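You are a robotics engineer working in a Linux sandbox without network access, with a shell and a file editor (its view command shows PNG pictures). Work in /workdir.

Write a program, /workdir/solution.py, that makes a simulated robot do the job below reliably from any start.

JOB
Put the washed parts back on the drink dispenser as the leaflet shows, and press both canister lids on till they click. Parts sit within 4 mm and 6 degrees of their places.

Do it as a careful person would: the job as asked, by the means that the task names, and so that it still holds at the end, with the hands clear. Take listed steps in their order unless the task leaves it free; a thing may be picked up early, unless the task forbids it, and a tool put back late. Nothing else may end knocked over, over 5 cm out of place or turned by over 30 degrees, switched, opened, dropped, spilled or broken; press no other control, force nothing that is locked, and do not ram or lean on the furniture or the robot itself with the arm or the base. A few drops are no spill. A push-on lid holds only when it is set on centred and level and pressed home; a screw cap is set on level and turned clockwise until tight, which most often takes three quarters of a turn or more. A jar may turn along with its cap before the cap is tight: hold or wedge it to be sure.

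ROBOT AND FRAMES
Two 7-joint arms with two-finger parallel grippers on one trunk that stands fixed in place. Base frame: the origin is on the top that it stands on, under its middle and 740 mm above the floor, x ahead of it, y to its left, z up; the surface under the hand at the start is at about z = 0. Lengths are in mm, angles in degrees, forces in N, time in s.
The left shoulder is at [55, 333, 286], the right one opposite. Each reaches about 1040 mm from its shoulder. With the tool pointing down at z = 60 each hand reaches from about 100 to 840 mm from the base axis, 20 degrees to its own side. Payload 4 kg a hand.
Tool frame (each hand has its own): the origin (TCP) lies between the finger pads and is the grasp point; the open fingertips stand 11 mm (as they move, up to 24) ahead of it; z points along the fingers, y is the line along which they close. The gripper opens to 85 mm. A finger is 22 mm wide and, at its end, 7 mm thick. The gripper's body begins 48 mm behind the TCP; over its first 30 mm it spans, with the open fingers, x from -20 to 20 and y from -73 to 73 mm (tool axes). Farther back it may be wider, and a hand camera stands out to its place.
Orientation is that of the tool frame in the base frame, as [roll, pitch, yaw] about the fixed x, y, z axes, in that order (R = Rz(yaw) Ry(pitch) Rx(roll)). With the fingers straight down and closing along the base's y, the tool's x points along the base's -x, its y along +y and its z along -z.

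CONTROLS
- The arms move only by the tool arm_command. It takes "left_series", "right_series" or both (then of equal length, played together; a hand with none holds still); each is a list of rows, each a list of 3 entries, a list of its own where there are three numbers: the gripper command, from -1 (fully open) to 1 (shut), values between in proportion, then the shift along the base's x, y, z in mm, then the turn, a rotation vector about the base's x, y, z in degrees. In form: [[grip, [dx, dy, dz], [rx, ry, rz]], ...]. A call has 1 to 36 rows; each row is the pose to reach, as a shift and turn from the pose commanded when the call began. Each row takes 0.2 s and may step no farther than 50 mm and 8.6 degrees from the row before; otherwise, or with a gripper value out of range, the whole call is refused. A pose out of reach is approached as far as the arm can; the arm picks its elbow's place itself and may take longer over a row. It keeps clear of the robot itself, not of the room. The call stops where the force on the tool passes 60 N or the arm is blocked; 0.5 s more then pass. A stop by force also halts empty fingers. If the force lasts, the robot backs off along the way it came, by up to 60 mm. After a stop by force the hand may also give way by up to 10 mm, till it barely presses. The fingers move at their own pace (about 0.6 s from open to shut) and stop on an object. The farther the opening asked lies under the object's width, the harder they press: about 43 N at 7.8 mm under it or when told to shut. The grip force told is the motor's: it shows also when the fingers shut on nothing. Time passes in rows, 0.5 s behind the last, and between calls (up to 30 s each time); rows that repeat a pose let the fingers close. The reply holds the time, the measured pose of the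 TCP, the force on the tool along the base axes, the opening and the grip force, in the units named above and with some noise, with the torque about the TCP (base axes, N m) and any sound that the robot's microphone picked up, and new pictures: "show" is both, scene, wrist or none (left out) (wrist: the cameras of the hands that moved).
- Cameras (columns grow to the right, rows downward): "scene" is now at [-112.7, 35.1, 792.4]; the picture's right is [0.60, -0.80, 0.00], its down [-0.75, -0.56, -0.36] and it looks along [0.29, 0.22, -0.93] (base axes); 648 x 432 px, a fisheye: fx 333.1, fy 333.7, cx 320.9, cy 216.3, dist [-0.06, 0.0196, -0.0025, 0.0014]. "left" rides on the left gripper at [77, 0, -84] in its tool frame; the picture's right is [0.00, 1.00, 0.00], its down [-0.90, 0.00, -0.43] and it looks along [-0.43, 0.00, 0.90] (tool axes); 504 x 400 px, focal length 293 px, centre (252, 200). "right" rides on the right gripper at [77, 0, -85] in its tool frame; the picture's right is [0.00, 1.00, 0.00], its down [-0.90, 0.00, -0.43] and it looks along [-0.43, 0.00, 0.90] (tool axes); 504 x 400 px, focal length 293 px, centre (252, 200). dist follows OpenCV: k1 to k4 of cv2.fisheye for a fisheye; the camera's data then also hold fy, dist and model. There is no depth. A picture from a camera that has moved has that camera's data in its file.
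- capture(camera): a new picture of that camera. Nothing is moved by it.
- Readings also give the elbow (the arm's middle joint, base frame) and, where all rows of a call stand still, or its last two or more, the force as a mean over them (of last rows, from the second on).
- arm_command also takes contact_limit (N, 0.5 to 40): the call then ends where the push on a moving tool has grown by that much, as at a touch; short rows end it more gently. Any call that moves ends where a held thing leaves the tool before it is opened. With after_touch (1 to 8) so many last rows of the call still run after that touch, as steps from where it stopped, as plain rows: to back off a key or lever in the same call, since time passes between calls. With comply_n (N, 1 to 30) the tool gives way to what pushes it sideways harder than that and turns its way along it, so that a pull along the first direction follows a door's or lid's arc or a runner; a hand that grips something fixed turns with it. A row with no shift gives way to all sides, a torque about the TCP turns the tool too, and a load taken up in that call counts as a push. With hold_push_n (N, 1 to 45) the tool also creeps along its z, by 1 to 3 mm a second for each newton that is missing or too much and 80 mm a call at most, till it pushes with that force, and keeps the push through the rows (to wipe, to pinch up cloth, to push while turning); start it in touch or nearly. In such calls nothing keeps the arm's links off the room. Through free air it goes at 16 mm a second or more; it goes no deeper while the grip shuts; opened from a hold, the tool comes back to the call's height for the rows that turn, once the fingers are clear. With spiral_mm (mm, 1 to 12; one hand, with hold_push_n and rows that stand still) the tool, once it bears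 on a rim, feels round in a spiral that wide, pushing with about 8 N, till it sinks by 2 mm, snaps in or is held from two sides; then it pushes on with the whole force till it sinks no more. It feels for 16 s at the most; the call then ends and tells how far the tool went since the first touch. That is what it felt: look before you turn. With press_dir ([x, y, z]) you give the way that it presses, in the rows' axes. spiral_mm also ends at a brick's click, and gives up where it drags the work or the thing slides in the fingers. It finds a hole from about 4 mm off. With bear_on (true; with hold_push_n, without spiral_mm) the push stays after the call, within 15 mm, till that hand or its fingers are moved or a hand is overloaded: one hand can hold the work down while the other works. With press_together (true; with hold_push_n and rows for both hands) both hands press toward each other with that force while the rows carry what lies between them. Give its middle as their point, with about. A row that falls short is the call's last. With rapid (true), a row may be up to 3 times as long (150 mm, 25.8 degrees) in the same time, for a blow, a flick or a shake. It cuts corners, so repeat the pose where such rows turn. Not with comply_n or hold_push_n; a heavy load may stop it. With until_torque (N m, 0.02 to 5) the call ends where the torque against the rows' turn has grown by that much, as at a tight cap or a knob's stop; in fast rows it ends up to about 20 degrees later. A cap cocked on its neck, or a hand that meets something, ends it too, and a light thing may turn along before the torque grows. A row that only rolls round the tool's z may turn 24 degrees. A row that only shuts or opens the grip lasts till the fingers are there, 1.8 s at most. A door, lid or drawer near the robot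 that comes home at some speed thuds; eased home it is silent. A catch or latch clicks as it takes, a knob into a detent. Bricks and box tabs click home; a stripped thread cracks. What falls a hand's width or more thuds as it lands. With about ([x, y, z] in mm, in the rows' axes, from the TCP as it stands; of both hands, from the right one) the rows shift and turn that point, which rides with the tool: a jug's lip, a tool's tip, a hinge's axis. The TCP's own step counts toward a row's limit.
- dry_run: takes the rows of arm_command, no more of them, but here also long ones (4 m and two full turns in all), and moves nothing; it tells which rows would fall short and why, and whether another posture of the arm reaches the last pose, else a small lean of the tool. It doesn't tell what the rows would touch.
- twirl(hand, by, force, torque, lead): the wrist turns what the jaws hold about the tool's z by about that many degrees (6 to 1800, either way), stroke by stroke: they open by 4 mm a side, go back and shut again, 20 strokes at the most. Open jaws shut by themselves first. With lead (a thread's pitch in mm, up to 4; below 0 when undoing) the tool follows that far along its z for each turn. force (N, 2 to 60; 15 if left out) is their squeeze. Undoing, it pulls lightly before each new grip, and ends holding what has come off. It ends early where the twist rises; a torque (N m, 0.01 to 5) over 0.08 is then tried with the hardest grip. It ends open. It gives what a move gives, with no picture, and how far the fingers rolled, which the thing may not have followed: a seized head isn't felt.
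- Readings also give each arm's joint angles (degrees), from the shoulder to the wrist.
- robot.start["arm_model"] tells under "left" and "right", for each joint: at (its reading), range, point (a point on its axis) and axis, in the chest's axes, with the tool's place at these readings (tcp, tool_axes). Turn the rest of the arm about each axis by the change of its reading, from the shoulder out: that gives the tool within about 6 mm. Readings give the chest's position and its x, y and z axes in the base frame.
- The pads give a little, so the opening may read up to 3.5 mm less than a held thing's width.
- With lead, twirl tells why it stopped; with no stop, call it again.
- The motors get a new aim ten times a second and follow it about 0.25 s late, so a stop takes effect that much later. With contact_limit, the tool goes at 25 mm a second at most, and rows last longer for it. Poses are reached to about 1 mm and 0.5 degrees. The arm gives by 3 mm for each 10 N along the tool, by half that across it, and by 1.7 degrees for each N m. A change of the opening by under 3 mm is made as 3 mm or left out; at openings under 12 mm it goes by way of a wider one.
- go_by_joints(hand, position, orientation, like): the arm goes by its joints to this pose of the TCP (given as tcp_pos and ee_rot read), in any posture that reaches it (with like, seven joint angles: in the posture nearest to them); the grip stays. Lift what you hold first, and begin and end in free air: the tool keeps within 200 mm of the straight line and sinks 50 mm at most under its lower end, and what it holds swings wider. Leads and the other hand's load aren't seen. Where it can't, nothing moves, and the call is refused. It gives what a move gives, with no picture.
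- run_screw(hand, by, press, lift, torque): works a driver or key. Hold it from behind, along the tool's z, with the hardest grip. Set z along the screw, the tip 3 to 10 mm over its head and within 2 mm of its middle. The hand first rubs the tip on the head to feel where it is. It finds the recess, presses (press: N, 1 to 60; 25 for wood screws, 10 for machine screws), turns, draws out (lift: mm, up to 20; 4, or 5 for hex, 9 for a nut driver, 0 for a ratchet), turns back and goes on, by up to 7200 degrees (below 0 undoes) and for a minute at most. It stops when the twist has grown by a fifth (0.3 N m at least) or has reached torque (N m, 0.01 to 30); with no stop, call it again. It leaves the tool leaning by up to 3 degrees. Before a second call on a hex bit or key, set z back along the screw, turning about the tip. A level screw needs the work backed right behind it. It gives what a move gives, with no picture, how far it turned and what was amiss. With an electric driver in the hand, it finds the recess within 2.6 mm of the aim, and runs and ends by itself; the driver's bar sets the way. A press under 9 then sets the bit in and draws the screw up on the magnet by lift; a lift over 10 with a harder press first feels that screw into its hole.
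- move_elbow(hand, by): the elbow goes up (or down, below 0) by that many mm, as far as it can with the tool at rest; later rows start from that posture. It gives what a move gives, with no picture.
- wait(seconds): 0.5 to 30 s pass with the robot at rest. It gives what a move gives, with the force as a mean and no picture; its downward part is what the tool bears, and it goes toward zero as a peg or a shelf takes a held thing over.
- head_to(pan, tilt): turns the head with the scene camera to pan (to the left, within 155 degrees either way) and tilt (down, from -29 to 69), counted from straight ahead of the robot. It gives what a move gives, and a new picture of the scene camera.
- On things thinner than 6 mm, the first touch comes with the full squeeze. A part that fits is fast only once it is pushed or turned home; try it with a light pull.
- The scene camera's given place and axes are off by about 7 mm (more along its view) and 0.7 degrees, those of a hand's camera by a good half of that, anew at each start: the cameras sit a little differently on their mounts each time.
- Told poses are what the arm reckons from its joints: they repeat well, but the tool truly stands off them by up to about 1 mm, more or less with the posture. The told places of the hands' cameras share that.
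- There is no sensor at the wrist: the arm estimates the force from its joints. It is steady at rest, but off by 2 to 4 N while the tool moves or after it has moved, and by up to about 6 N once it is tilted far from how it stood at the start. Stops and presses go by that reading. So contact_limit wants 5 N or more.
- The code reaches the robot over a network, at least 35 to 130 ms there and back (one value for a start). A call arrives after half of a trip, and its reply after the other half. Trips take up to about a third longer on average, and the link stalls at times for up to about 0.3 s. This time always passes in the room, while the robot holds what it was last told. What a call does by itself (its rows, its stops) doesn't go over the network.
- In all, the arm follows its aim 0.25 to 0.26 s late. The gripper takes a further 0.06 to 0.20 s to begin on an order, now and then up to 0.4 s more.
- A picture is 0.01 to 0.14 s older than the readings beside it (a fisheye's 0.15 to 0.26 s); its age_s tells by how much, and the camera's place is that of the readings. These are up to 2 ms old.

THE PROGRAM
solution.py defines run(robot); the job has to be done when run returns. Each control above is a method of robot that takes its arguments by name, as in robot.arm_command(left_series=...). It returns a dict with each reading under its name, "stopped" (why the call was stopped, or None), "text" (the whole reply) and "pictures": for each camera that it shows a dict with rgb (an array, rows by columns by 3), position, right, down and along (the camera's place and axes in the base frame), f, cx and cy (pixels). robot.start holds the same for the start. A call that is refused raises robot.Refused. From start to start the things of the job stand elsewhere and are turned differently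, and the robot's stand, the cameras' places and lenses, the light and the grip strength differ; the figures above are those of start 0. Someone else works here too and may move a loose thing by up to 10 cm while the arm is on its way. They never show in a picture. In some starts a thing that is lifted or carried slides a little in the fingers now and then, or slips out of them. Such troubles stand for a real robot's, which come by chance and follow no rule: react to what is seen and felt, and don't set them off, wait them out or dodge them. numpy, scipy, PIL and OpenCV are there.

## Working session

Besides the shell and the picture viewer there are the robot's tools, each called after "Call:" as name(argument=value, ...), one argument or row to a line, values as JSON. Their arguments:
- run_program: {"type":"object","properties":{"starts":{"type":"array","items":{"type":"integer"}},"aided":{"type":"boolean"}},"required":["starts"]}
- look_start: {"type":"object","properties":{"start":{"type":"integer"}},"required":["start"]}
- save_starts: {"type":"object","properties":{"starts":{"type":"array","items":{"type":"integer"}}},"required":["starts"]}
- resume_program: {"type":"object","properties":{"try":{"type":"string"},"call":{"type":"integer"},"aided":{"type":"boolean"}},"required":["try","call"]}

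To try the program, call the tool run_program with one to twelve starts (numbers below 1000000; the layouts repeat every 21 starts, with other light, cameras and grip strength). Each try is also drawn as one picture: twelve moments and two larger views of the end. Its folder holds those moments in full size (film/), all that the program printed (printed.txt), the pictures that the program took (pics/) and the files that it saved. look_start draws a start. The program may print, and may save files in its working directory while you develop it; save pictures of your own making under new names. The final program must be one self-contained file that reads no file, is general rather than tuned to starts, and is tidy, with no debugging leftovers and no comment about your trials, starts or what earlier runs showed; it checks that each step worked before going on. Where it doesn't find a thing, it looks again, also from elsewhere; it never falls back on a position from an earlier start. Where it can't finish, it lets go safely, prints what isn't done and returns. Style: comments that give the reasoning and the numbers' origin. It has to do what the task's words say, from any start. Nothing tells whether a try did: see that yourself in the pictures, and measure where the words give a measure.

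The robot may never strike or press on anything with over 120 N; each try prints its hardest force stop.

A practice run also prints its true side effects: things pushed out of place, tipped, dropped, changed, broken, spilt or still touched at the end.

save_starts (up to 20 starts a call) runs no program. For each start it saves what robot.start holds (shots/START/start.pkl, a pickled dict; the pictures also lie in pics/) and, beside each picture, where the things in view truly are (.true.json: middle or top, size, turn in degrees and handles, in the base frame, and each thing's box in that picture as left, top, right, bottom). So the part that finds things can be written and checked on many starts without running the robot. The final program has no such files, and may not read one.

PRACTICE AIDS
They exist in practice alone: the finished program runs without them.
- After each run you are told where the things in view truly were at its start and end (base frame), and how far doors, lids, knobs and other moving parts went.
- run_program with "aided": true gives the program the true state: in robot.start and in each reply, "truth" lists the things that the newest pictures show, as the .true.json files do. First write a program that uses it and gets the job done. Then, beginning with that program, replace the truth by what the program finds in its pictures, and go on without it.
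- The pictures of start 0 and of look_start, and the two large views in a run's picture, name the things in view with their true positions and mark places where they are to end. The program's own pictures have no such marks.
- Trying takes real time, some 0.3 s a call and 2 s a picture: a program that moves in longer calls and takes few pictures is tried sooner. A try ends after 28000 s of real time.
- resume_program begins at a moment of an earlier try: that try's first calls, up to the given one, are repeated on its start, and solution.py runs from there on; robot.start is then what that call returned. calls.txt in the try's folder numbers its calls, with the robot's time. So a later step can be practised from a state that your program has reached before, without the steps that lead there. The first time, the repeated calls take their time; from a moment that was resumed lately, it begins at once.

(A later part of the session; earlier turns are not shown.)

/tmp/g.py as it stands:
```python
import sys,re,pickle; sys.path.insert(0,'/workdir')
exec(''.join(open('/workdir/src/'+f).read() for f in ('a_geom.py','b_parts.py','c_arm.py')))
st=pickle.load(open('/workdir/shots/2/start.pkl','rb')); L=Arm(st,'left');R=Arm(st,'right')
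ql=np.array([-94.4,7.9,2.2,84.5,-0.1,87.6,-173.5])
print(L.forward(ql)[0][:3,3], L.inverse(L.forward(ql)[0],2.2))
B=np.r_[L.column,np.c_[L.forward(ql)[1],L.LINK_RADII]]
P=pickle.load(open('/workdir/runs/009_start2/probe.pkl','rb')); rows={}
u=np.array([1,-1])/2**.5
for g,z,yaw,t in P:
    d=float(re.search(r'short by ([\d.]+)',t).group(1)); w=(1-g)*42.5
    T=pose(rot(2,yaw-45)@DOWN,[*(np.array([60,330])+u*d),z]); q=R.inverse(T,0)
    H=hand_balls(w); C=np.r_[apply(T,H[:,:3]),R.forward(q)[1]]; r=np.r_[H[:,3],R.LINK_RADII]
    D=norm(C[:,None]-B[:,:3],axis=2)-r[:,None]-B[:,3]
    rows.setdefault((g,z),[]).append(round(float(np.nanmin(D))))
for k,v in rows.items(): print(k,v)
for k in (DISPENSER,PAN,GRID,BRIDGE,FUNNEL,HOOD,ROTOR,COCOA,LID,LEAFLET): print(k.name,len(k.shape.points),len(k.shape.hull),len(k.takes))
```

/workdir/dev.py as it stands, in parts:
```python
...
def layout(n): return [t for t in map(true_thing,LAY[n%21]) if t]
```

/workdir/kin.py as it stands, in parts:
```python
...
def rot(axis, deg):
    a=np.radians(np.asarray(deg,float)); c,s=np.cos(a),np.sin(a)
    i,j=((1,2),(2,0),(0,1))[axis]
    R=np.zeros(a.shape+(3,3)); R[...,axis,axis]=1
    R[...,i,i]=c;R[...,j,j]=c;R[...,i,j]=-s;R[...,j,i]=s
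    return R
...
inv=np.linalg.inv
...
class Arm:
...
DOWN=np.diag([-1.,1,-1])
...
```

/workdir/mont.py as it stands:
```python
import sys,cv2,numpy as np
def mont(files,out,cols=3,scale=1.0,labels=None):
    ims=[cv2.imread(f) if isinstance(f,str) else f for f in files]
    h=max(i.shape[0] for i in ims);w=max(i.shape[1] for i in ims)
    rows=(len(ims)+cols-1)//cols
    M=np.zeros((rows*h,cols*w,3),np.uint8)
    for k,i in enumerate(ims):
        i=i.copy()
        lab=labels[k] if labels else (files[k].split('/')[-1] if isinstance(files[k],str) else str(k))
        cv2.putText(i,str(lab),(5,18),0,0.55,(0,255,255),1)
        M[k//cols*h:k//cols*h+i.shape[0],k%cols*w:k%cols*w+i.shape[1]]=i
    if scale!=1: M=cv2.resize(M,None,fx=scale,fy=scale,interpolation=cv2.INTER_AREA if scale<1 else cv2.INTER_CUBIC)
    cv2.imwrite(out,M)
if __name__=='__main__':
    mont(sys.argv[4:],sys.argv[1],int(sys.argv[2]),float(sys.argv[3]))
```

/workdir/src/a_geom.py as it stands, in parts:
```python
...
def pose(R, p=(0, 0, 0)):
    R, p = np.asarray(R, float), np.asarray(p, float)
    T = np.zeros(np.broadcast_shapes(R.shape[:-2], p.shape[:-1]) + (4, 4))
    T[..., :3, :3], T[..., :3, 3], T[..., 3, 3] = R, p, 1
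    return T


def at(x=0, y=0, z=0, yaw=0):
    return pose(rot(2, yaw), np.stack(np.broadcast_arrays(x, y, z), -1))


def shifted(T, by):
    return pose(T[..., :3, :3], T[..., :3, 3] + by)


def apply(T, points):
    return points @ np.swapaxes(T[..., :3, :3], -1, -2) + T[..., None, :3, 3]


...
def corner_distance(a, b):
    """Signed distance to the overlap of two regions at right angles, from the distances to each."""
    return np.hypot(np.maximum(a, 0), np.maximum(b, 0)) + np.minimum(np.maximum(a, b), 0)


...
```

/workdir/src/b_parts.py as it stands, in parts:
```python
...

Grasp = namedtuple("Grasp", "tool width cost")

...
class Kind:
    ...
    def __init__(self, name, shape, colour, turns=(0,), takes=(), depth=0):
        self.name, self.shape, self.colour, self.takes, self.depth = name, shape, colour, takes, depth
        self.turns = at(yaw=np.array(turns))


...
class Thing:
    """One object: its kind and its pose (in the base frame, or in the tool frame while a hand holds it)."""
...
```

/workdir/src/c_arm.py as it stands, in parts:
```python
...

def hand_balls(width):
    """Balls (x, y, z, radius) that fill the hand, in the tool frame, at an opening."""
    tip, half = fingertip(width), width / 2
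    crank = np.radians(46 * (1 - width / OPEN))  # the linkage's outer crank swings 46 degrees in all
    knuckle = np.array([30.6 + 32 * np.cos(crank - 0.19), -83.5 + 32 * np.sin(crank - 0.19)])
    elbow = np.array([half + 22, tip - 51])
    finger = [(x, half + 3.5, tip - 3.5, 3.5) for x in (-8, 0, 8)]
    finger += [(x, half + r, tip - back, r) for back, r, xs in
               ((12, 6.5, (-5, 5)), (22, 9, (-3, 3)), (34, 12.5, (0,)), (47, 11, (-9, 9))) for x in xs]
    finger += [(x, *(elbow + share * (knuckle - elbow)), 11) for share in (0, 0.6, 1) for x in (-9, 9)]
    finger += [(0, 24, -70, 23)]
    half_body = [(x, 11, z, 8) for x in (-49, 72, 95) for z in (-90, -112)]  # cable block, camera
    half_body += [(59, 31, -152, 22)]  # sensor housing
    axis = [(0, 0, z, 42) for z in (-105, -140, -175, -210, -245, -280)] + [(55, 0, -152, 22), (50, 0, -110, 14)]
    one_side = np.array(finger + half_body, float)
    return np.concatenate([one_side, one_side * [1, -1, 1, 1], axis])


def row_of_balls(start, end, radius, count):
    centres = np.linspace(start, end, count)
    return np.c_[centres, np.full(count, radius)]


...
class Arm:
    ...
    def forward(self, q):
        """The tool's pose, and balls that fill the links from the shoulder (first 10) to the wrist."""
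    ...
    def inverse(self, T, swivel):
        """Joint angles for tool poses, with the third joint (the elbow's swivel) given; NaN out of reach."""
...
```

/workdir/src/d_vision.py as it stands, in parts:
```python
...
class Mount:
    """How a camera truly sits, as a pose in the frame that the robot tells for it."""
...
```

View /workdir/v/a.png

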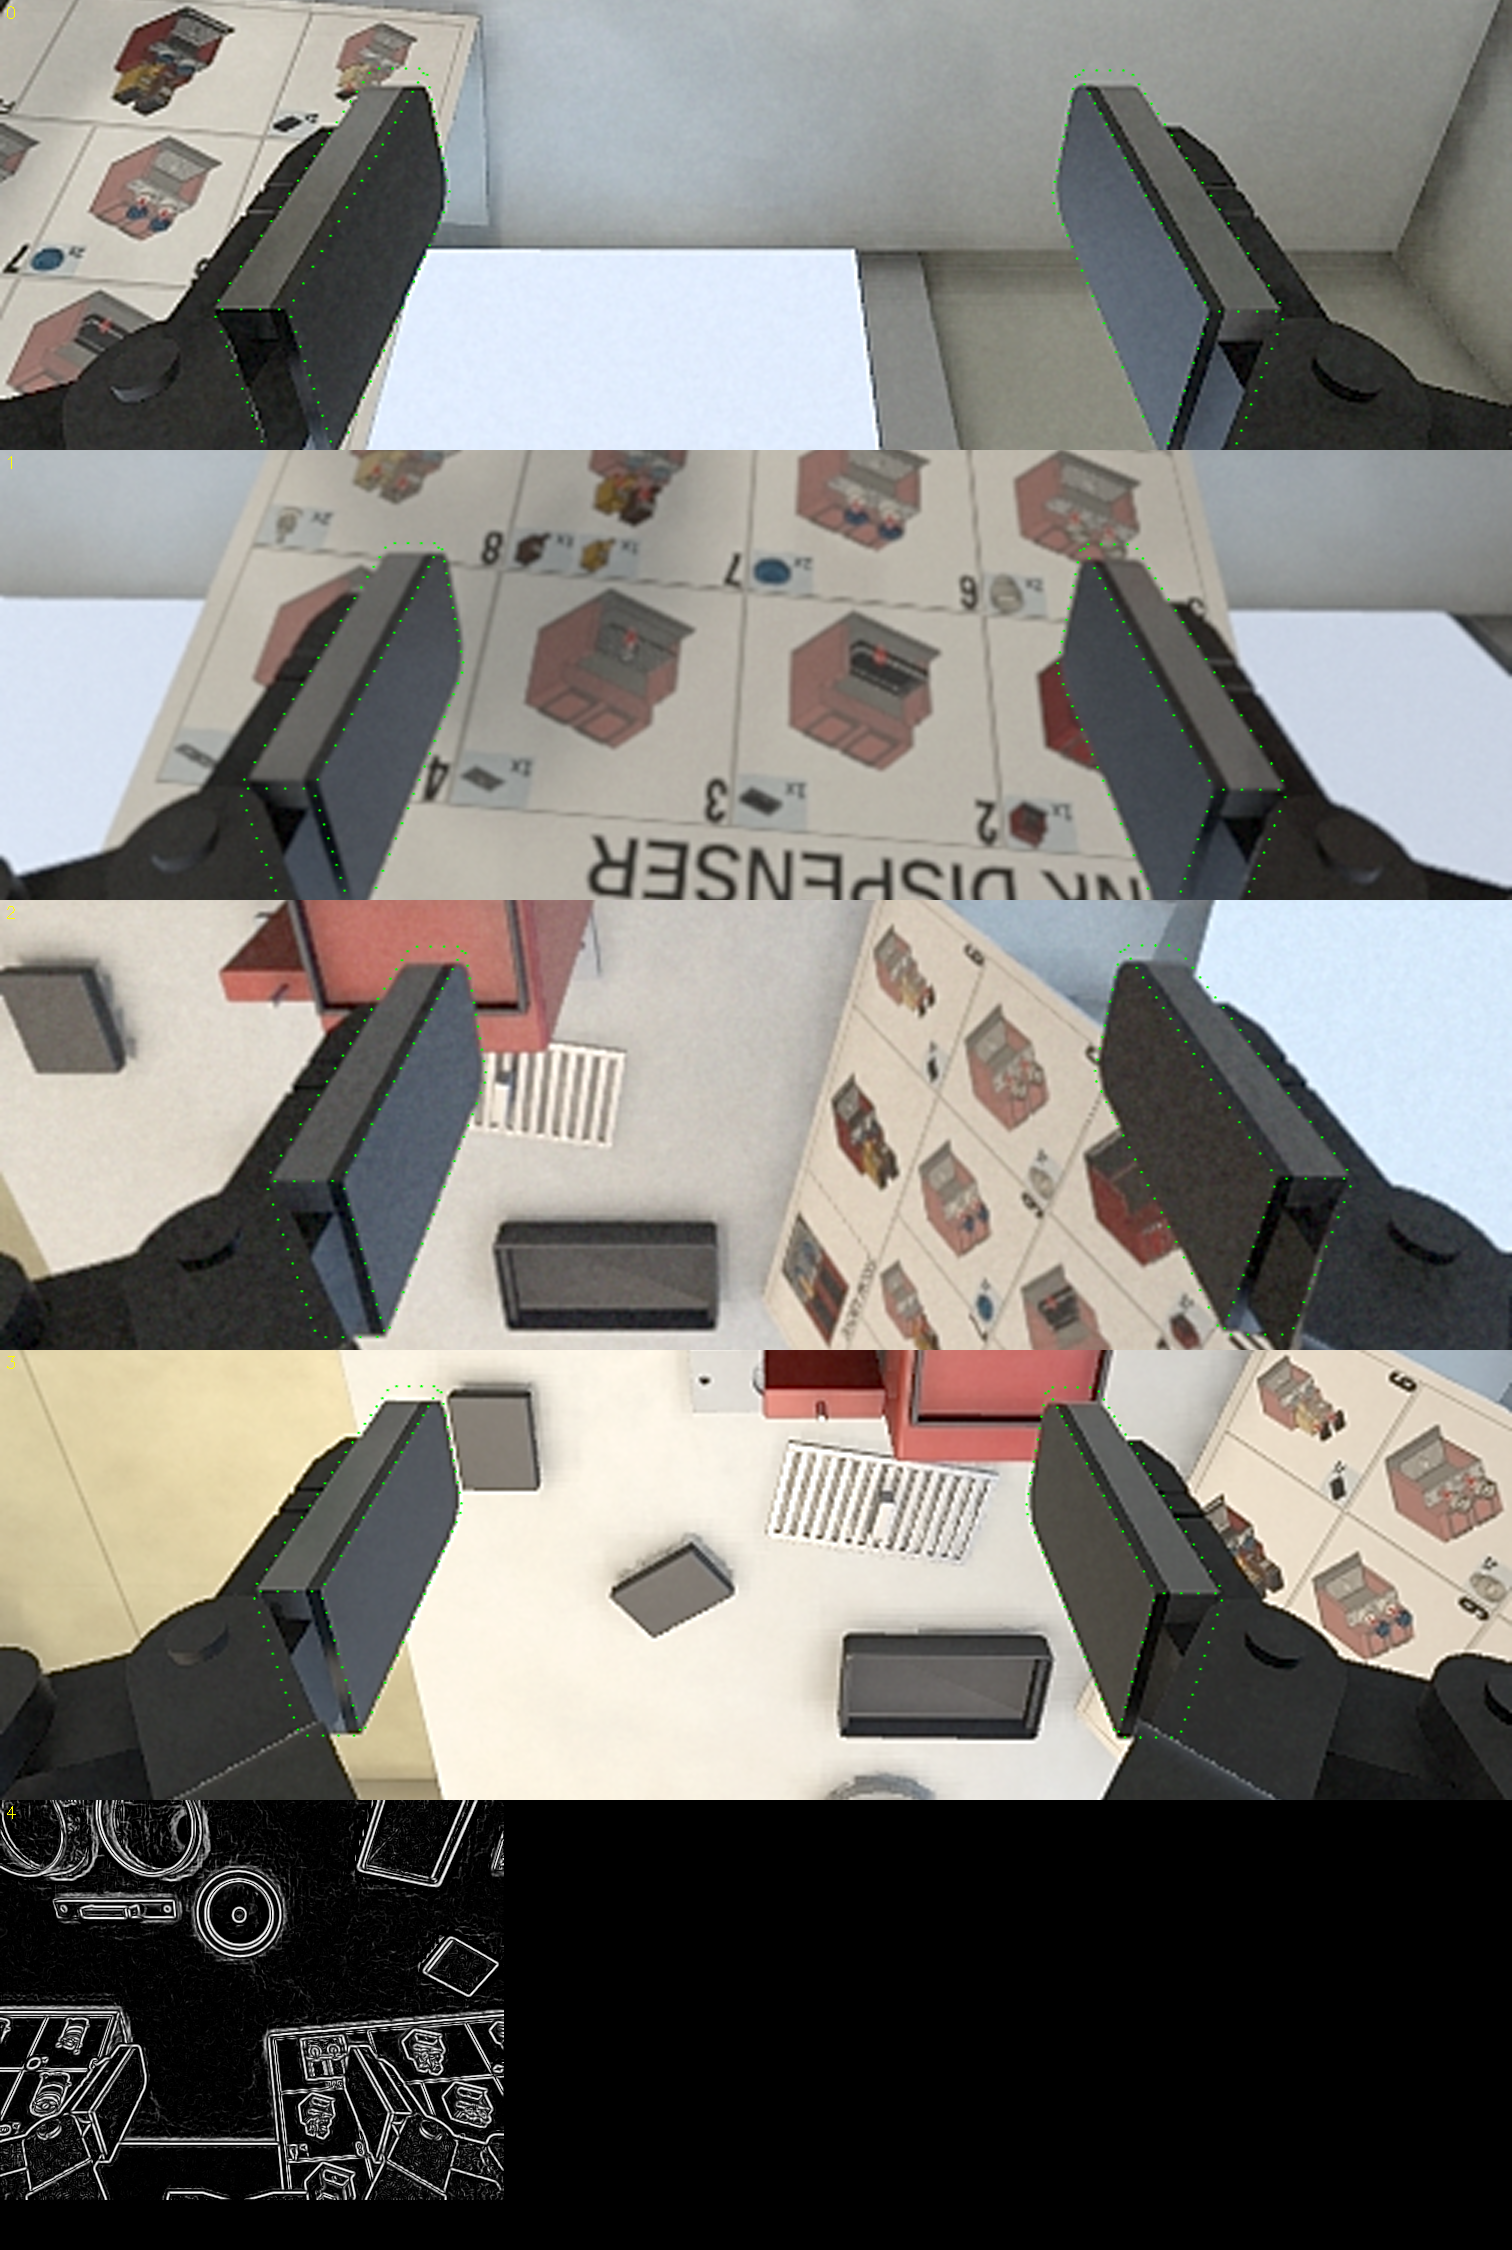

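```bash
cd /workdir/src; cat > e_plan.py <<'E'
# ---------------------------------------------------------------------------------- planning

# The room round the dispenser, in its frame: the wall on its left, the window behind it, and the
# counter on its right, which belongs to other work and is not examined, so the hands stay above it.
WALL_X, WINDOW_Y, OTHER_WORK_X, OTHER_WORK_Z = -640, 495, 720, 270
SWIVELS = np.array([0, -25, 25, -50, 50, -80, 80])
LEVERS = np.array([12, 12, 8, 9, 5, 5, 2.5])  # mm that a degree of each joint moves the hand, at most
FAR = 40.0  # gaps wider than this need not be known exactly

# Gaps to keep: to things, to the robot itself, and above the counter. Slow straight moves may pass
# closely (the robot's own guard stops at 7 by these balls); joint moves stray, and pass over parts
# that may have been moved unseen (up to 90 tall).
CLOSE, WIDE, GATE = np.array([2, 7, 3]), np.array([15, 17, 100]), np.array([20, 21, 108])

Way = namedtuple("Way", "cost tools joints")  # a straight-line path, from a working pose out to free air


class Hand:
    """One arm: its kinematics, its latest readings, the opening asked of it, and what it holds."""

    def __init__(self, start, side):
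        self.side, self.arm, self.mount = side, Arm(start, side), Mount()
        self.opening, self.load, self.other = OPEN, None, None
        self.read(start)

    def read(self, reply):
        self.q = np.array(reply[f"{self.side}_joint angles"])
        R = Rotation.from_euler("xyz", reply[f"{self.side}_ee_rot"], degrees=True).as_matrix()
        self.tool = pose(R, reply[f"{self.side}_tcp_pos"])
        self.width = float(np.clip(reply[f"{self.side}_gripper_width"], 0, OPEN))
        self.force = np.array(reply[f"{self.side}_wrist_force"])

    def balls(self, q=None, widths=None):
        """Centres and radii of the links and the hand, for one posture or many."""
        tool, links = self.arm.forward(self.q if q is None else q)
        hand = np.unique(np.concatenate([hand_balls(w) for w in widths or [self.width]]), axis=0)
        return np.concatenate([links, apply(tool, hand[:, :3])], -2), np.r_[Arm.LINK_RADII, hand[:, 3]]

    def body(self):
        return np.r_[self.arm.column, np.c_[self.balls()]]


def ball_gaps(centres, radii, balls):
    """For each posture, the least gap between its balls and a fixed set."""
    gaps = np.full(centres.shape[:2], FAR)
    for group in np.array_split(balls, len(balls) // 12 + 1):
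        low, high = group[:, :3].min(0), group[:, :3].max(0)
        near = (np.abs(centres - (low + high) / 2) < (high - low) / 2 + group[:, 3].max() + 100).all(-1)
        apart = norm(centres[near][:, None] - group[:, :3], axis=-1) - group[:, 3]
        gaps[near] = np.minimum(gaps[near], apart.min(1) - np.broadcast_to(radii, near.shape)[near])
    return gaps.min(1)


class Room:
    """The things known so far, and the search for postures and paths that keep clear of them."""

    def __init__(self):
        self.things, self.dispenser, self.unknown_up_to = [], None, OTHER_WORK_Z

    def distance(self, points, radii, without=None):
        """Gap from each ball to the nearest wall or thing."""
        radii = np.broadcast_to(radii, points.shape[:-1])
        gaps = np.full(radii.shape, FAR)
        if self.unknown_up_to:
            gaps = np.minimum(gaps, points[..., 2] - radii - self.unknown_up_to + 20 * (radii > 45))
        if self.dispenser:
            x, y, z = np.moveaxis(apply(inv(self.dispenser.T), points), -1, 0)
            walls = np.minimum(x - WALL_X, WINDOW_Y - y)
            other_work = corner_distance(np.maximum(OTHER_WORK_X - x, -100 - y), z - OTHER_WORK_Z)
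            gaps = np.minimum(gaps, np.minimum(walls, other_work) - radii)
        low = points[..., 2] - radii < 280 + FAR  # nothing on the counter is taller
        points, radii, least = points[low], radii[low], gaps[low]
        for thing in self.things:
            if thing is not without:
                local = apply(inv(thing.T), points)
                near = (np.abs(local - thing.shape.middle) - thing.shape.half).max(1) - radii < least
                if near.any():
                    least[near] = np.minimum(least[near], thing.shape.distance(local[near]) - radii[near])
        gaps[low] = least
        return gaps

    def gaps(self, hand, q, widths, load=None, without=None, whole=False):
        """For each posture: the gaps to things, to the robot itself, and to the counter.

        Of the other arm only the fixed column and the shoulder count unless `whole`, as it can be moved.
        """
        centres, radii = hand.balls(q, widths)
        upper_arm = centres[:, :10]
        if load is not None:
            carried = apply(hand.arm.forward(q)[0] @ load.T, load.shape.hull)
            centres, radii = np.concatenate([centres, carried], 1), np.r_[radii, np.zeros(carried.shape[1])]
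        things = self.distance(centres, radii, without).min(1)
        other = hand.other.body() if whole else np.r_[hand.other.arm.column, [[*hand.other.arm.shoulder, 54]]]
        robot = np.minimum(ball_gaps(centres, radii, np.r_[HEAD_POST, other]),
                           ball_gaps(centres[:, 17:], radii[17:], hand.arm.column))
        own = norm(centres[:, 17:, None] - upper_arm[:, None, [0, 1, 3, 5]], axis=-1).min(-1) - radii[17:] - 52
        return np.c_[things, np.minimum(robot, own.min(1)), (centres[..., 2] - radii).min(1)]

    def postures(self, hand, tools, widths, margins=CLOSE):
        """For each tool pose and swivel: the joint angles, and a cost that is infinite where they won't do."""
        q = hand.arm.inverse(tools[..., None, :, :], SWIVELS)
        spare = hand.arm.spare(q)
        cost = np.full(spare.shape, np.inf)
        for k in range(len(SWIVELS)):  # wider swivels only where narrower ones left something to wish for
            todo = (spare[..., k] > 3) & (cost.min(-1) > 5 + abs(SWIVELS[k]) / 5)
            if todo.any():
                room = self.gaps(hand, q[..., k, :][todo], widths) - margins
                squeeze = np.maximum(10 - room[:, :2], 0).sum(1) + np.maximum(12 - spare[..., k][todo], 0)
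                cost[..., k][todo] = np.where(room.min(1) >= 0, abs(SWIVELS[k]) / 5 + 1.5 * squeeze, np.inf)
        return q, cost

    def way_out(self, hand, q, widths, load=None, rise=0, without=None):
        """A path of small straight steps from a posture to free air, the first `rise` mm straight up."""
        ring = rot(2, np.arange(0, 360, 30))[..., 0]
        headings = np.r_[[[0, 0, 1]], ring * 0.25 + [0, 0, 0.97], ring * 0.7 + [0, 0, 0.7], ring]
        tools, joints = [hand.arm.forward(q)[0]], [q]
        room = self.gaps(hand, q[None], widths, load, without)[0]
        while (room < GATE).any():
            risen = tools[-1][2, 3] - tools[0][2, 3]
            steps = headings[:1] * min(12, rise - risen) if risen < rise - 0.1 else headings * 12
            nexts = shifted(tools[-1], steps)
            q = hand.arm.inverse(nexts, joints[0][2])
            ok = (hand.arm.spare(q) > 2) & (np.abs(q - joints[-1]).max(1) < 15)
            if len(tools) > 34 or not ok.any():
                return None
            nexts, q, steps = nexts[ok], q[ok], steps[ok]
            empty, laden = (self.gaps(hand, q, widths, carried, without) for carried in (None, load))
            upward = steps[:, 2] == norm(steps, axis=1)  # a part may slide up along what it sat in
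            allowed = (empty >= np.minimum(CLOSE, room)).all(1) & (upward | (laden >= CLOSE).all(1))
            worth = np.minimum(laden - GATE, 0) @ [1, 1, 0] * 0.5 * (room[2] > GATE[2] - 30) + steps[:, 2] + upward
            if not allowed.any():
                return None
            best = np.argmax(np.where(allowed, worth, -np.inf))
            tools.append(nexts[best])
            joints.append(q[best])
            room = laden[best]
        return Way(len(tools) / 2, tools, joints)

    def best_way(self, hand, tools, q, cost, widths, load, rise, without=None):
        """The cheapest of a grasp's postures from which there is a way out, or None."""
        for index in np.argsort(cost, axis=None)[:4]:
            index = np.unravel_index(index, cost.shape)
            way = np.isfinite(cost[index]) and self.way_out(hand, q[index], widths, load, rise, without)
            if way:
                return way._replace(cost=way.cost + cost[index])
        return None

    def waypoints(self, hand, heights=(240, 340, 440)):
        """Postures with the fingers down, all round the arm's column."""
        radius, bearing, z = (a.ravel() for a in np.meshgrid([270, 390, 520], np.arange(-168, 169, 21), heights))
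        outward = rot(2, bearing)
        q = hand.arm.inverse(pose(outward @ DOWN, outward[..., 0] * radius[:, None] + hand.arm.shoulder * [1, 1, 0]
                                  + z[:, None] * [0, 0, 1]), 0)
        q[:, 6] = hand.q[6]
        return q[hand.arm.spare(q) > 0]

    def route(self, hand, goal):
        """Postures that lead to a goal by straight joint moves, or None (a lazily checked road map)."""
        def gaps(q):
            return self.gaps(hand, q, [hand.width], hand.load, whole=True)

        margins = np.minimum(WIDE, gaps(np.array([hand.q, goal])).min(0) - 1)

        def free(a, b):
            q = np.linspace(a, b, int(np.abs(b - a) @ LEVERS / 30) + 2)
            return all((gaps(part) >= margins).all() for part in (q[2::5], q) if len(part))

        if free(hand.q, goal):
            return [goal]
        nodes = self.waypoints(hand)
        nodes = np.r_[nodes, np.c_[nodes[:, :6], np.full(len(nodes), goal[6])]]
        nodes = np.r_[[hand.q, goal], nodes[(gaps(nodes) >= GATE).all(1)]]
        lengths = norm((nodes[:, None] - nodes) * LEVERS, axis=-1) + 80
        lengths[0, 1] = lengths[1, 0] = 0  # zero stands for no road
        checked = set()
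        for _ in range(400):
            before = dijkstra(lengths, indices=1, return_predecessors=True)[1]
            if before[0] < 0:
                break
            path = [0]
            while path[-1] != 1:
                path.append(before[path[-1]])
            for a, b in zip(path, path[1:]):
                if (a, b) not in checked and not free(nodes[a], nodes[b]):
                    lengths[a, b] = lengths[b, a] = 0
                    break
                checked.add((a, b))
            else:
                return nodes[path[1:]]
        return None

    def transfer(self, hand, thing, goal, depth):
        """The best grasp with which this hand takes a thing to a goal: (cost, grasp, way to it, way there)."""
        kind = thing.kind
        holds = np.array([grasp.tool for grasp in kind.takes])
        ends = [T @ kind.turns @ holds[:, None] for T in (goal, thing.T)]
        q = np.zeros((2, len(holds), len(kind.turns), len(SWIVELS), 7))
        cost = np.full(q.shape[:-1], np.inf)
        for width in {grasp.width for grasp in kind.takes}:
            todo = np.array([grasp.width == width for grasp in kind.takes])
            for end, widths in enumerate((parting(width), reaching(width))):
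                if todo.any():
                    q[end, todo], cost[end, todo] = self.postures(hand, ends[end][todo], widths)
                    todo &= np.isfinite(cost[end]).any((1, 2))
        cost += np.abs(q[..., 6] - hand.q[6]) / 60  # rather not roll the wrist far
        totals = cost.min((2, 3)).sum(0) + [grasp.cost for grasp in kind.takes]
        for i in np.argsort(totals)[:10]:
            if np.isfinite(totals[i]):
                grasp = kind.takes[i]
                load = Thing(kind, inv(grasp.tool))
                put = self.best_way(hand, ends[0][i], q[0, i], cost[0, i], parting(grasp.width), load, depth, thing)
                take = put and self.best_way(hand, ends[1][i], q[1, i], cost[1, i], reaching(grasp.width), load, 30, thing)
                if take:
                    return grasp.cost + put.cost + take.cost, grasp, take, put
        return None


def reaching(width):
    """Openings on the way to a grasp: shut on the part, and with 8 mm to spare on each side."""
    return [width, max(width + 16, 22)]


def parting(width):
    """Openings at a seat: shut on the part, and just free of it (the jaws take no opening under 12)."""
    return [width, max(width + 8, 14)]


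E
cd ..; cat > /tmp/t4.py <<'E'
sys_path=__import__('sys').path.insert(0,'/workdir')
from dev import *
from multiprocessing import Pool
EXTRA={4:(270,600),12:(270,500),19:(320,550)}
def one(n):
    st=pickle.load(open(f'shots/{n}/start.pkl','rb')); H=[Hand(st,s) for s in ('left','right')]; H[0].other,H[1].other=H[1],H[0]
    room=Room(); room.things=layout(n); room.unknown_up_to=0
    if n in EXTRA: room.things.append(Thing(DISPENSER,at(*EXTRA[n],0,-90)))
    room.dispenser=[t for t in room.things if t.kind is DISPENSER][0]; out=f'{n} {room.dispenser.T[:2,3]}: '; t0=time.time()
    for kind,seat in STEPS:
        c=[t for t in room.things if t.kind is kind and t.seat is None]; goal=room.dispenser.T@seat
        if not c: t=Thing(kind,goal); t.seat=seat; room.things.append(t); out+=' ?'; continue
        P=[(p[0],h.side[0],t,p) for t in c for h in H for p in [room.transfer(h,t,goal,kind.depth)] if p]
        if P:
            cost,s,t,p=min(P,key=lambda x:x[0]); out+=f' {kind.name.split()[-1][:3]}:{s}{cost:.0f}/{np.degrees(np.arccos(-p[1].tool[2,2])):.0f}'
        else: t=c[0]; out+=f' {kind.name.split()[-1].upper()}{t.T[:2,3]}'
        t.T=goal; t.seat=seat
    return out+f' {time.time()-t0:.0f}s'
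with Pool(2) as p:
    for o in p.imap(one,range(21)): print(o,flush=True)
E
OMP_NUM_THREADS=1 python3 /tmp/t4.py
```

```text
0 [270. 300.]:  PAN[199. -92.] GRID[ 376. -175.] BRIDGE[435.  66.] FUNNEL[475. 389.] FUNNEL[121. 616.] HOOD[229. 833.] HOOD[258. 656.] CANISTER[339.  488.6] CANISTER[206.3 514.6] ROTOR[349. 664.] ROTOR[407. 593.] LID[165. 101.] LID[ 189. -250.] 4s
1 [450. -80.]:  PAN[913.   9.] GRID[725. -54.] BRIDGE[605. -88.] FUNNEL[162. 181.] FUNNEL[364. 126.] HOOD[ 112. -173.] HOOD[ 219. -318.] CANISTER[281.9 -51.1] CANISTER[187.5  10. ] ROTOR[127. -71.] ROTOR[-108. -225.] LID[ 658. -339.] LID[ 804. -216.] 11s
2 [270. 350.]:  PAN[203. -80.] GRID[190. 132.] BRIDGE[452. 263.] FUNNEL[406. 551.] FUNNEL[185. 864.] HOOD[-11. 677.] HOOD[ -9. 412.] CANISTER[264.7 526.2] CANISTER[311.3 634.9] ROTOR[495. 695.] ROTOR[360. 794.] LID[456.  65.] LID[371. -51.] 4s
3 [320. 650.]:  PAN[303. 250.] GRID[330. 376.] BRIDGE[302. 484.] FUNNEL[ 428. 1019.] FUNNEL[275. 982.] HOOD[177. 815.] HOOD[  91. 1029.] CANISTER[329.  807.6] CANISTER[482.6 903.1] ROTOR[156. 936.] ROTOR[351. 984.] LID[486. 195.] LID[111. 139.] 3s
4 [270. 600.]:  PAN[250. 208.] GRID[298. 337.] BRIDGE[259. 442.] FUNNEL[ 317. 1074.] FUNNEL[267. 983.] HOOD[509. 914.] HOOD[485. 706.] CANISTER[ 74.  810.3] CANISTER[ 23.5 643.4] ROTOR[234. 811.] ROTOR[ 124. 1123.] LID[234.  89.] LID[183. -26.] 3s
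5 [320. 350.]:  PAN[298. -50.] GRID[186.  75.] BRIDGE[325. 190.] FUNNEL[ 68. 753.] FUNNEL[510. 597.] HOOD[199. 733.] HOOD[292. 831.] CANISTER[294.  521.5] CANISTER[259.9 611.6] ROTOR[395. 606.] ROTOR[393. 711.] LID[464.  63.] LID[ 245. -184.] 4s
6 [320. 350.]:  PAN[182. -30.] GRID[141. 139.] BRIDGE[439.  23.] FUNNEL[546. 670.] FUNNEL[280. 867.] HOOD[292. 683.] HOOD[232. 554.] CANISTER[407.6 558.7] CANISTER[153.9 799.2] ROTOR[550. 852.] ROTOR[437. 743.] LID[ 366. -174.] LID[  78. -208.] 4s
7 [270. 600.]:  PAN[214. 173.] GRID[228. 319.] BRIDGE[224. 430.] FUNNEL[503. 861.] FUNNEL[ 52. 832.] ? ? CANISTER[220.7 916.9] CANISTER[459.6 639. ] ROTOR[ 236. 1082.] ROTOR[ 101. 1031.] LID[412. 166.] LID[153.  31.] 2s
8 [320. 650.]:  PAN[298. 250.] GRID[360. 383.] BRIDGE[324. 492.] FUNNEL[517. 744.] FUNNEL[ 285. 1037.] HOOD[107. 896.] HOOD[ 379. 1170.] CANISTER[550.4 930.7] CANISTER[369.8 914.3] ROTOR[275. 829.] ROTOR[ 84. 744.] LID[456. 208.] LID[231. 111.] 3s
9 [320. 350.]:  PAN[258. -70.] GRID[232.  71.] BRIDGE[343. 193.] FUNNEL[310. 744.] FUNNEL[ 85. 609.] HOOD[495. 546.] HOOD[202. 787.] CANISTER[289.9 509.6] CANISTER[315.7 601.2] ROTOR[232. 873.] ROTOR[582. 568.] LID[436. -39.] LID[ 422. -146.] 4s
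10 [320. 250.]:  PAN[ 298. -150.] GRID[296. -22.] BRIDGE[402.  90.] FUNNEL[157. 705.] FUNNEL[304. 763.] HOOD[563. 366.] HOOD[170. 510.] CANISTER[285.  414.5] CANISTER[282.6 547.5] ROTOR[517. 587.] ROTOR[397. 708.] LID[462. -15.] LID[ 118. -147.] 5s
11 [320. 650.]:  PAN[235. 219.] GRID[227. 372.] BRIDGE[345. 481.] FUNNEL[598. 874.] FUNNEL[ 257. 1020.] HOOD[107. 848.] ? CANISTER[332.7 822.8] CANISTER[115.  650.1] ROTOR[ 461. 1110.] ? LID[131.  81.] LID[438. 318.] 2s
12 [270. 500.]:  PAN[208. 137.] GRID[131. -70.] BRIDGE[285. 296.] FUNNEL[524. 783.] FUNNEL[491. 636.] HOOD[ 72. 661.] HOOD[277. 937.] CANISTER[269.  664.1] CANISTER[262.4 763.6] ROTOR[318. 853.] ROTOR[425. 746.] LID[399. -10.] LID[426. 146.] 3s
13 [270. 350.]:  PAN[217. -55.] GRID[232.  67.] BRIDGE[295. 172.] FUNNEL[270. 816.] FUNNEL[367. 786.] HOOD[ 21. 540.] HOOD[ 56. 757.] CANISTER[310.9 543.1] CANISTER[460.2 688.3] ROTOR[516. 427.] ROTOR[314. 682.] LID[ 354. -168.] LID[ 197. -231.] 4s
14 [320. 350.]:  PAN[ 198. -130.] GRID[249.  61.] BRIDGE[315. 182.] FUNNEL[ 49. 613.] FUNNEL[367. 779.] HOOD[398. 574.] ? CANISTER[562.  510.1] CANISTER[214.2 597.7] ROTOR[248. 788.] ROTOR[520. 645.] LID[459.  50.] LID[ 468. -121.] 3s
15 [320. 450.]:  PAN[447.  86.] GRID[293. 178.] BRIDGE[342. 285.] FUNNEL[172. 624.] FUNNEL[457. 974.] HOOD[140. 480.] HOOD[285. 984.] CANISTER[538.  715.4] CANISTER[338.3 719.4] ROTOR[111. 809.] ROTOR[407. 613.] LID[163.  97.] LID[425. -88.] 3s
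16 [320. 650.]:  PAN[220. 222.] GRID[271. 376.] BRIDGE[296. 490.] FUNNEL[ 88. 761.] FUNNEL[605. 888.] HOOD[ 409. 1078.] HOOD[ 317. 1081.] CANISTER[505.  882.6] CANISTER[333.  883.5] ROTOR[166. 931.] ROTOR[450. 993.] LID[456. 184.] LID[151.  61.] 2s
17 [270. 350.]:  PAN[248. -50.] GRID[262.  79.] BRIDGE[335. 180.] FUNNEL[298. 776.] FUNNEL[ 60. 867.] HOOD[470. 527.] HOOD[ 75. 580.] CANISTER[168.1 512.8] CANISTER[277.9 625.6] ROTOR[421. 865.] ROTOR[399. 729.] LID[ 273. -179.] LID[  67. -106.] 4s
18 [320. 300.]:  PAN[ 405. -138.] GRID[411.  49.] BRIDGE[364. 144.] FUNNEL[234. 804.] ? HOOD[ 64. 566.] HOOD[366. 629.] CANISTER[321.1 502.1] CANISTER[513.9 646.2] ROTOR[590. 455.] ROTOR[507. 489.] LID[218.  44.] LID[ 214. -258.] 3s
19 [320. 550.]:  PAN[188. 184.] GRID[262. 339.] BRIDGE[112. 511.] FUNNEL[527. 695.] ? HOOD[241. 935.] HOOD[106. 953.] CANISTER[509.9 828.1] CANISTER[251.  829.4] ROTOR[ 316. 1010.] ROTOR[216. 738.] LID[468. 271.] LID[237.   2.] 2s
20 [270. 300.]:  PAN[209. -88.] GRID[150.  38.] BRIDGE[258. 141.] FUNNEL[ 19. 595.] FUNNEL[283. 734.] HOOD[446. 745.] HOOD[311. 848.] CANISTER[ 60.1 471.2] CANISTER[320.1 536.1] ROTOR[478. 397.] ROTOR[175. 639.] LID[ 386. -167.] LID[  19. -199.] 4s
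```

```bash
cd /workdir; cat > /tmp/t5.py <<'E'
sys_path=__import__('sys').path.insert(0,'/workdir')
from dev import *
n=5
st=pickle.load(open(f'shots/{n}/start.pkl','rb')); H=[Hand(st,s) for s in ('left','right')]; H[0].other,H[1].other=H[1],H[0]
room=Room(); room.things=layout(n); room.unknown_up_to=0
room.dispenser=[t for t in room.things if t.kind is DISPENSER][0]
t=[t for t in room.things if t.kind is PAN][0]
T=t.T@PAN.takes[0].tool; q=H[1].arm.inverse(T,0); print(T,q,H[1].arm.spare(q),room.gaps(H[1],q[None],reaching(2.5)))
q,c=room.postures(H[1],T[None],reaching(2.5)); print(c)
print(room.way_out(H[1],q[0,0],reaching(2.5)))
E
python3 /tmp/t5.py 2>&1 | head -30
```

```text
[[ -1.    0.    0.  298. ]
 [  0.    1.    0.  -99.7]
 [  0.    0.   -1.   32.3]
 [  0.    0.    0.    1. ]] [ 43.8  32.9   0.  128.1   0.   19.  136.2] 16.947363086371638 [[ 0.1 40.   8. ]]
[[inf inf inf inf inf inf inf]]
Way(cost=5.0, tools=[array([[ -1. ,  -0. ,   0. , 298. ],
       [  0. ,   1. ,   0. , -99.7],
       [ -0. ,   0. ,  -1. ,  32.3],
       [  0. ,   0. ,   0. ,   1. ]]), array([[ -1. ,  -0. ,   0. , 298. ],
       [  0. ,   1. ,   0. , -99.7],
       [ -0. ,   0. ,  -1. ,  44.3],
       [  0. ,   0. ,   0. ,   1. ]]), array([[ -1. ,  -0. ,   0. , 298. ],
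       [  0. ,   1. ,   0. , -99.7],
       [ -0. ,   0. ,  -1. ,  56.3],
       [  0. ,   0. ,   0. ,   1. ]]), array([[ -1. ,  -0. ,   0. , 298. ],
       [  0. ,   1. ,   0. , -99.7],
       [ -0. ,   0. ,  -1. ,  68.3],
       [  0. ,   0. ,   0. ,   1. ]]), array([[ -1. ,  -0. ,   0. , 298. ],
       [  0. ,   1. ,   0. , -99.7],
       [ -0. ,   0. ,  -1. ,  80.3],
       [  0. ,   0. ,   0. ,   1. ]]), array([[ -1. ,  -0. ,   0. , 298. ],
       [  0. ,   1. ,   0. , -99.7],
       [ -0. ,   0. ,  -1. ,  92.3],
       [  0. ,   0. ,   0. ,   1. ]]), array([[ -1. ,  -0. ,   0. , 298. ],
       [  0. ,   1. ,   0. , -99.7],
       [ -0. ,   0. ,  -1. , 104.3],
       [  0. ,   0. ,   0. ,   1. ]]), array([[ -1. ,  -0. ,   0. , 298. ],
       [  0. ,   1. ,   0. , -99.7],
       [ -0. ,   0. ,  -1. , 116.3],
       [  0. ,   0. ,   0. ,   1. ]]), array([[ -1. ,  -0. ,   0. , 298. ],
```

```bash
cd /workdir; python3 - <<'E'
s=open('src/e_plan.py').read()
s=s.replace("def postures(self, hand, tools, widths, margins=CLOSE):","def postures(self, hand, tools, widths, without=None, margins=CLOSE):").replace("self.gaps(hand, q[..., k, :][todo], widths) - margins","self.gaps(hand, q[..., k, :][todo], widths, None, without) - margins").replace("self.postures(hand, ends[end][todo], widths)","self.postures(hand, ends[end][todo], widths, thing)")
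a=s.index("def reaching"); tail=s[a:]; s=s[:a]
open('src/e_plan.py','w').write(s)
c=open('src/c_arm.py').read(); a=c.index("def hand_balls"); b=c.index("def row_of_balls"); hb=c[a:b]; open('src/c_arm.py','w').write(c[:a]+c[b:])
p=open('src/b_parts.py').read()
p=p.replace('Grasp = namedtuple',hb+tail+'Grasp = namedtuple')
p=p.replace("""        self.name, self.shape, self.colour, self.takes, self.depth = name, shape, colour, takes, depth
        self.turns = at(yaw=np.array(turns))
""","""        self.name, self.shape, self.colour, self.depth = name, shape, colour, depth
        self.turns = at(yaw=np.array(turns))
        self.takes = [grasp for grasp in takes if self.clears(grasp)]

    def clears(self, grasp):
        balls = hand_balls(reaching(grasp.width)[1])
        return (self.shape.distance(apply(grasp.tool, balls[:, :3])) - balls[:, 3]).min() > 1
""")
open('src/b_parts.py','w').write(p)
E
python3 /tmp/g.py | tail -10;  OMP_NUM_THREADS=1 python3 /tmp/t4.py
```

```text
dispenser 1300 321 0
drip pan 536 64 90
cup grid 916 80 81
bowl bridge 504 62 27
mixing funnel 338 56 9
steam hood 262 40 9
powder rotor 258 20 27
cocoa canister 552 114 82
canister lid 380 46 27
leaflet 292 88 0
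0 [270. 300.]:  pan:r52/0 gri:r43/0 bri:r10/0 FUNNEL[475. 389.] FUNNEL[121. 616.] hoo:l49/48 HOOD[229. 833.] can:l23/0 can:l25/12 ROTOR[349. 664.] ROTOR[407. 593.] LID[165. 101.] LID[ 189. -250.] 6s
1 [450. -80.]:  PAN[913.   9.] GRID[725. -54.] bri:r19/12 fun:r25/0 FUNNEL[162. 181.] hoo:l23/0 HOOD[ 112. -173.] CANISTER[281.9 -51.1] can:l22/0 rot:l24/0 rot:l41/0 lid:r25/0 LID[ 804. -216.] 13s
2 [270. 350.]:  PAN[203. -80.] GRID[190. 132.] bri:r25/0 FUNNEL[406. 551.] FUNNEL[185. 864.] hoo:l48/48 hoo:l50/48 can:l35/0 can:l25/0 ROTOR[495. 695.] ROTOR[360. 794.] LID[456.  65.] LID[371. -51.] 4s
3 [320. 650.]:  pan:l35/12 gri:l24/12 bri:l28/0 fun:l24/0 FUNNEL[ 428. 1019.] hoo:l22/0 hoo:l22/0 can:l39/0 can:l21/0 rot:l26/0 rot:l30/0 lid:l23/0 lid:l35/24 4s
4 [270. 600.]:  pan:l38/24 gri:l38/12 BRIDGE[259. 442.] fun:l24/0 FUNNEL[ 317. 1074.] hoo:l22/0 HOOD[509. 914.] can:l10/0 can:l18/0 rot:l24/0 ROTOR[ 124. 1123.] lid:l24/0 lid:l24/0 4s
5 [320. 350.]:  pan:r26/0 gri:r23/0 bri:l33/0 fun:l26/0 fun:l28/0 hoo:l22/0 HOOD[292. 831.] can:l40/0 can:l19/0 rot:l23/0 rot:l23/0 lid:l23/0 lid:l24/0 5s
6 [320. 350.]:  pan:r30/0 gri:r22/0 bri:l18/0 fun:l25/0 fun:l27/0 hoo:l22/0 HOOD[232. 554.] can:l14/0 can:l21/0 rot:l24/0 rot:l29/0 lid:l25/0 LID[  78. -208.] 5s
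7 [270. 600.]:  pan:l40/24 gri:l52/48 BRIDGE[224. 430.] fun:l24/0 fun:l24/0 ? ? can:l12/0 can:l23/0 rot:l25/0 ROTOR[ 236. 1082.] lid:l23/0 lid:l23/0 3s
8 [320. 650.]:  pan:l32/12 gri:l19/12 bri:l24/12 fun:l24/0 FUNNEL[ 285. 1037.] hoo:l22/0 HOOD[ 379. 1170.] can:l44/12 can:l17/0 rot:l24/0 rot:l24/0 lid:l22/0 lid:l29/12 3s
9 [320. 350.]:  pan:r28/0 gri:r23/0 BRIDGE[343. 193.] fun:l26/0 fun:l33/0 hoo:l22/0 hoo:l47/48 can:l38/0 can:l19/0 rot:l23/0 rot:l23/0 lid:l23/0 lid:l23/0 5s
10 [320. 250.]:  pan:r29/0 gri:r21/12 bri:r20/12 fun:l27/0 fun:l24/0 HOOD[563. 366.] HOOD[170. 510.] can:l40/12 can:l18/0 rot:l24/0 rot:l25/0 lid:l24/0 lid:r21/0 6s
11 [320. 650.]:  pan:l38/24 gri:l57/36 bri:l17/0 fun:l25/0 FUNNEL[598. 874.] hoo:l22/0 ? can:l34/0 can:l16/0 ROTOR[ 461. 1110.] ? lid:l22/0 lid:l44/0 3s
12 [270. 500.]:  pan:l38/24 GRID[131. -70.] bri:l34/24 fun:l24/0 fun:l30/0 hoo:l22/0 HOOD[277. 937.] can:l34/0 can:l17/0 rot:l24/0 rot:l24/0 lid:l23/0 lid:l23/0 4s
13 [270. 350.]:  PAN[217. -55.] GRID[232.  67.] bri:r27/0 FUNNEL[270. 816.] FUNNEL[367. 786.] hoo:l48/48 HOOD[ 21. 540.] can:l20/0 can:l26/0 ROTOR[516. 427.] ROTOR[314. 682.] LID[ 354. -168.] LID[ 197. -231.] 3s
14 [320. 350.]:  pan:r39/0 gri:r23/0 bri:l22/0 fun:l26/0 fun:l32/0 hoo:l22/0 ? can:l11/0 can:l19/0 rot:l23/0 rot:l23/0 lid:l23/0 lid:l23/0 5s
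15 [320. 450.]:  pan:l39/24 GRID[293. 178.] bri:l22/12 fun:l24/0 FUNNEL[457. 974.] hoo:l22/0 HOOD[140. 480.] can:l10/0 can:l20/0 rot:l24/0 rot:l36/0 lid:l23/0 lid:l37/0 4s
16 [320. 650.]:  pan:l38/24 gri:l38/24 bri:l30/12 fun:l24/0 FUNNEL[605. 888.] HOOD[ 409. 1078.] HOOD[ 317. 1081.] can:l10/0 can:l16/0 rot:l24/0 ROTOR[450. 993.] lid:l22/0 lid:l41/12 4s
17 [270. 350.]:  PAN[248. -50.] GRID[262.  79.] bri:r27/0 FUNNEL[298. 776.] FUNNEL[ 60. 867.] hoo:l47/48 HOOD[ 75. 580.] can:l49/24 can:l24/0 ROTOR[421. 865.] ROTOR[399. 729.] LID[ 273. -179.] LID[  67. -106.] 4s
18 [320. 300.]:  pan:r27/0 gri:r21/12 bri:r22/12 fun:l27/0 ? hoo:l48/48 HOOD[ 64. 566.] can:l15/0 can:l22/0 rot:l24/0 rot:l24/0 lid:l24/0 lid:l24/0 6s
19 [320. 550.]:  pan:l58/24 GRID[262. 339.] bri:l44/24 fun:l24/0 ? hoo:l22/0 hoo:l22/0 can:l11/0 can:l17/0 rot:l24/0 ROTOR[ 316. 1010.] lid:l22/0 lid:l23/0 4s
20 [270. 300.]:  pan:r57/12 gri:r59/0 bri:r23/12 FUNNEL[ 19. 595.] FUNNEL[283. 734.] HOOD[446. 745.] HOOD[311. 848.] can:l52/48 can:l22/0 ROTOR[478. 397.] ROTOR[175. 639.] LID[ 386. -167.] LID[  19. -199.] 7s
```

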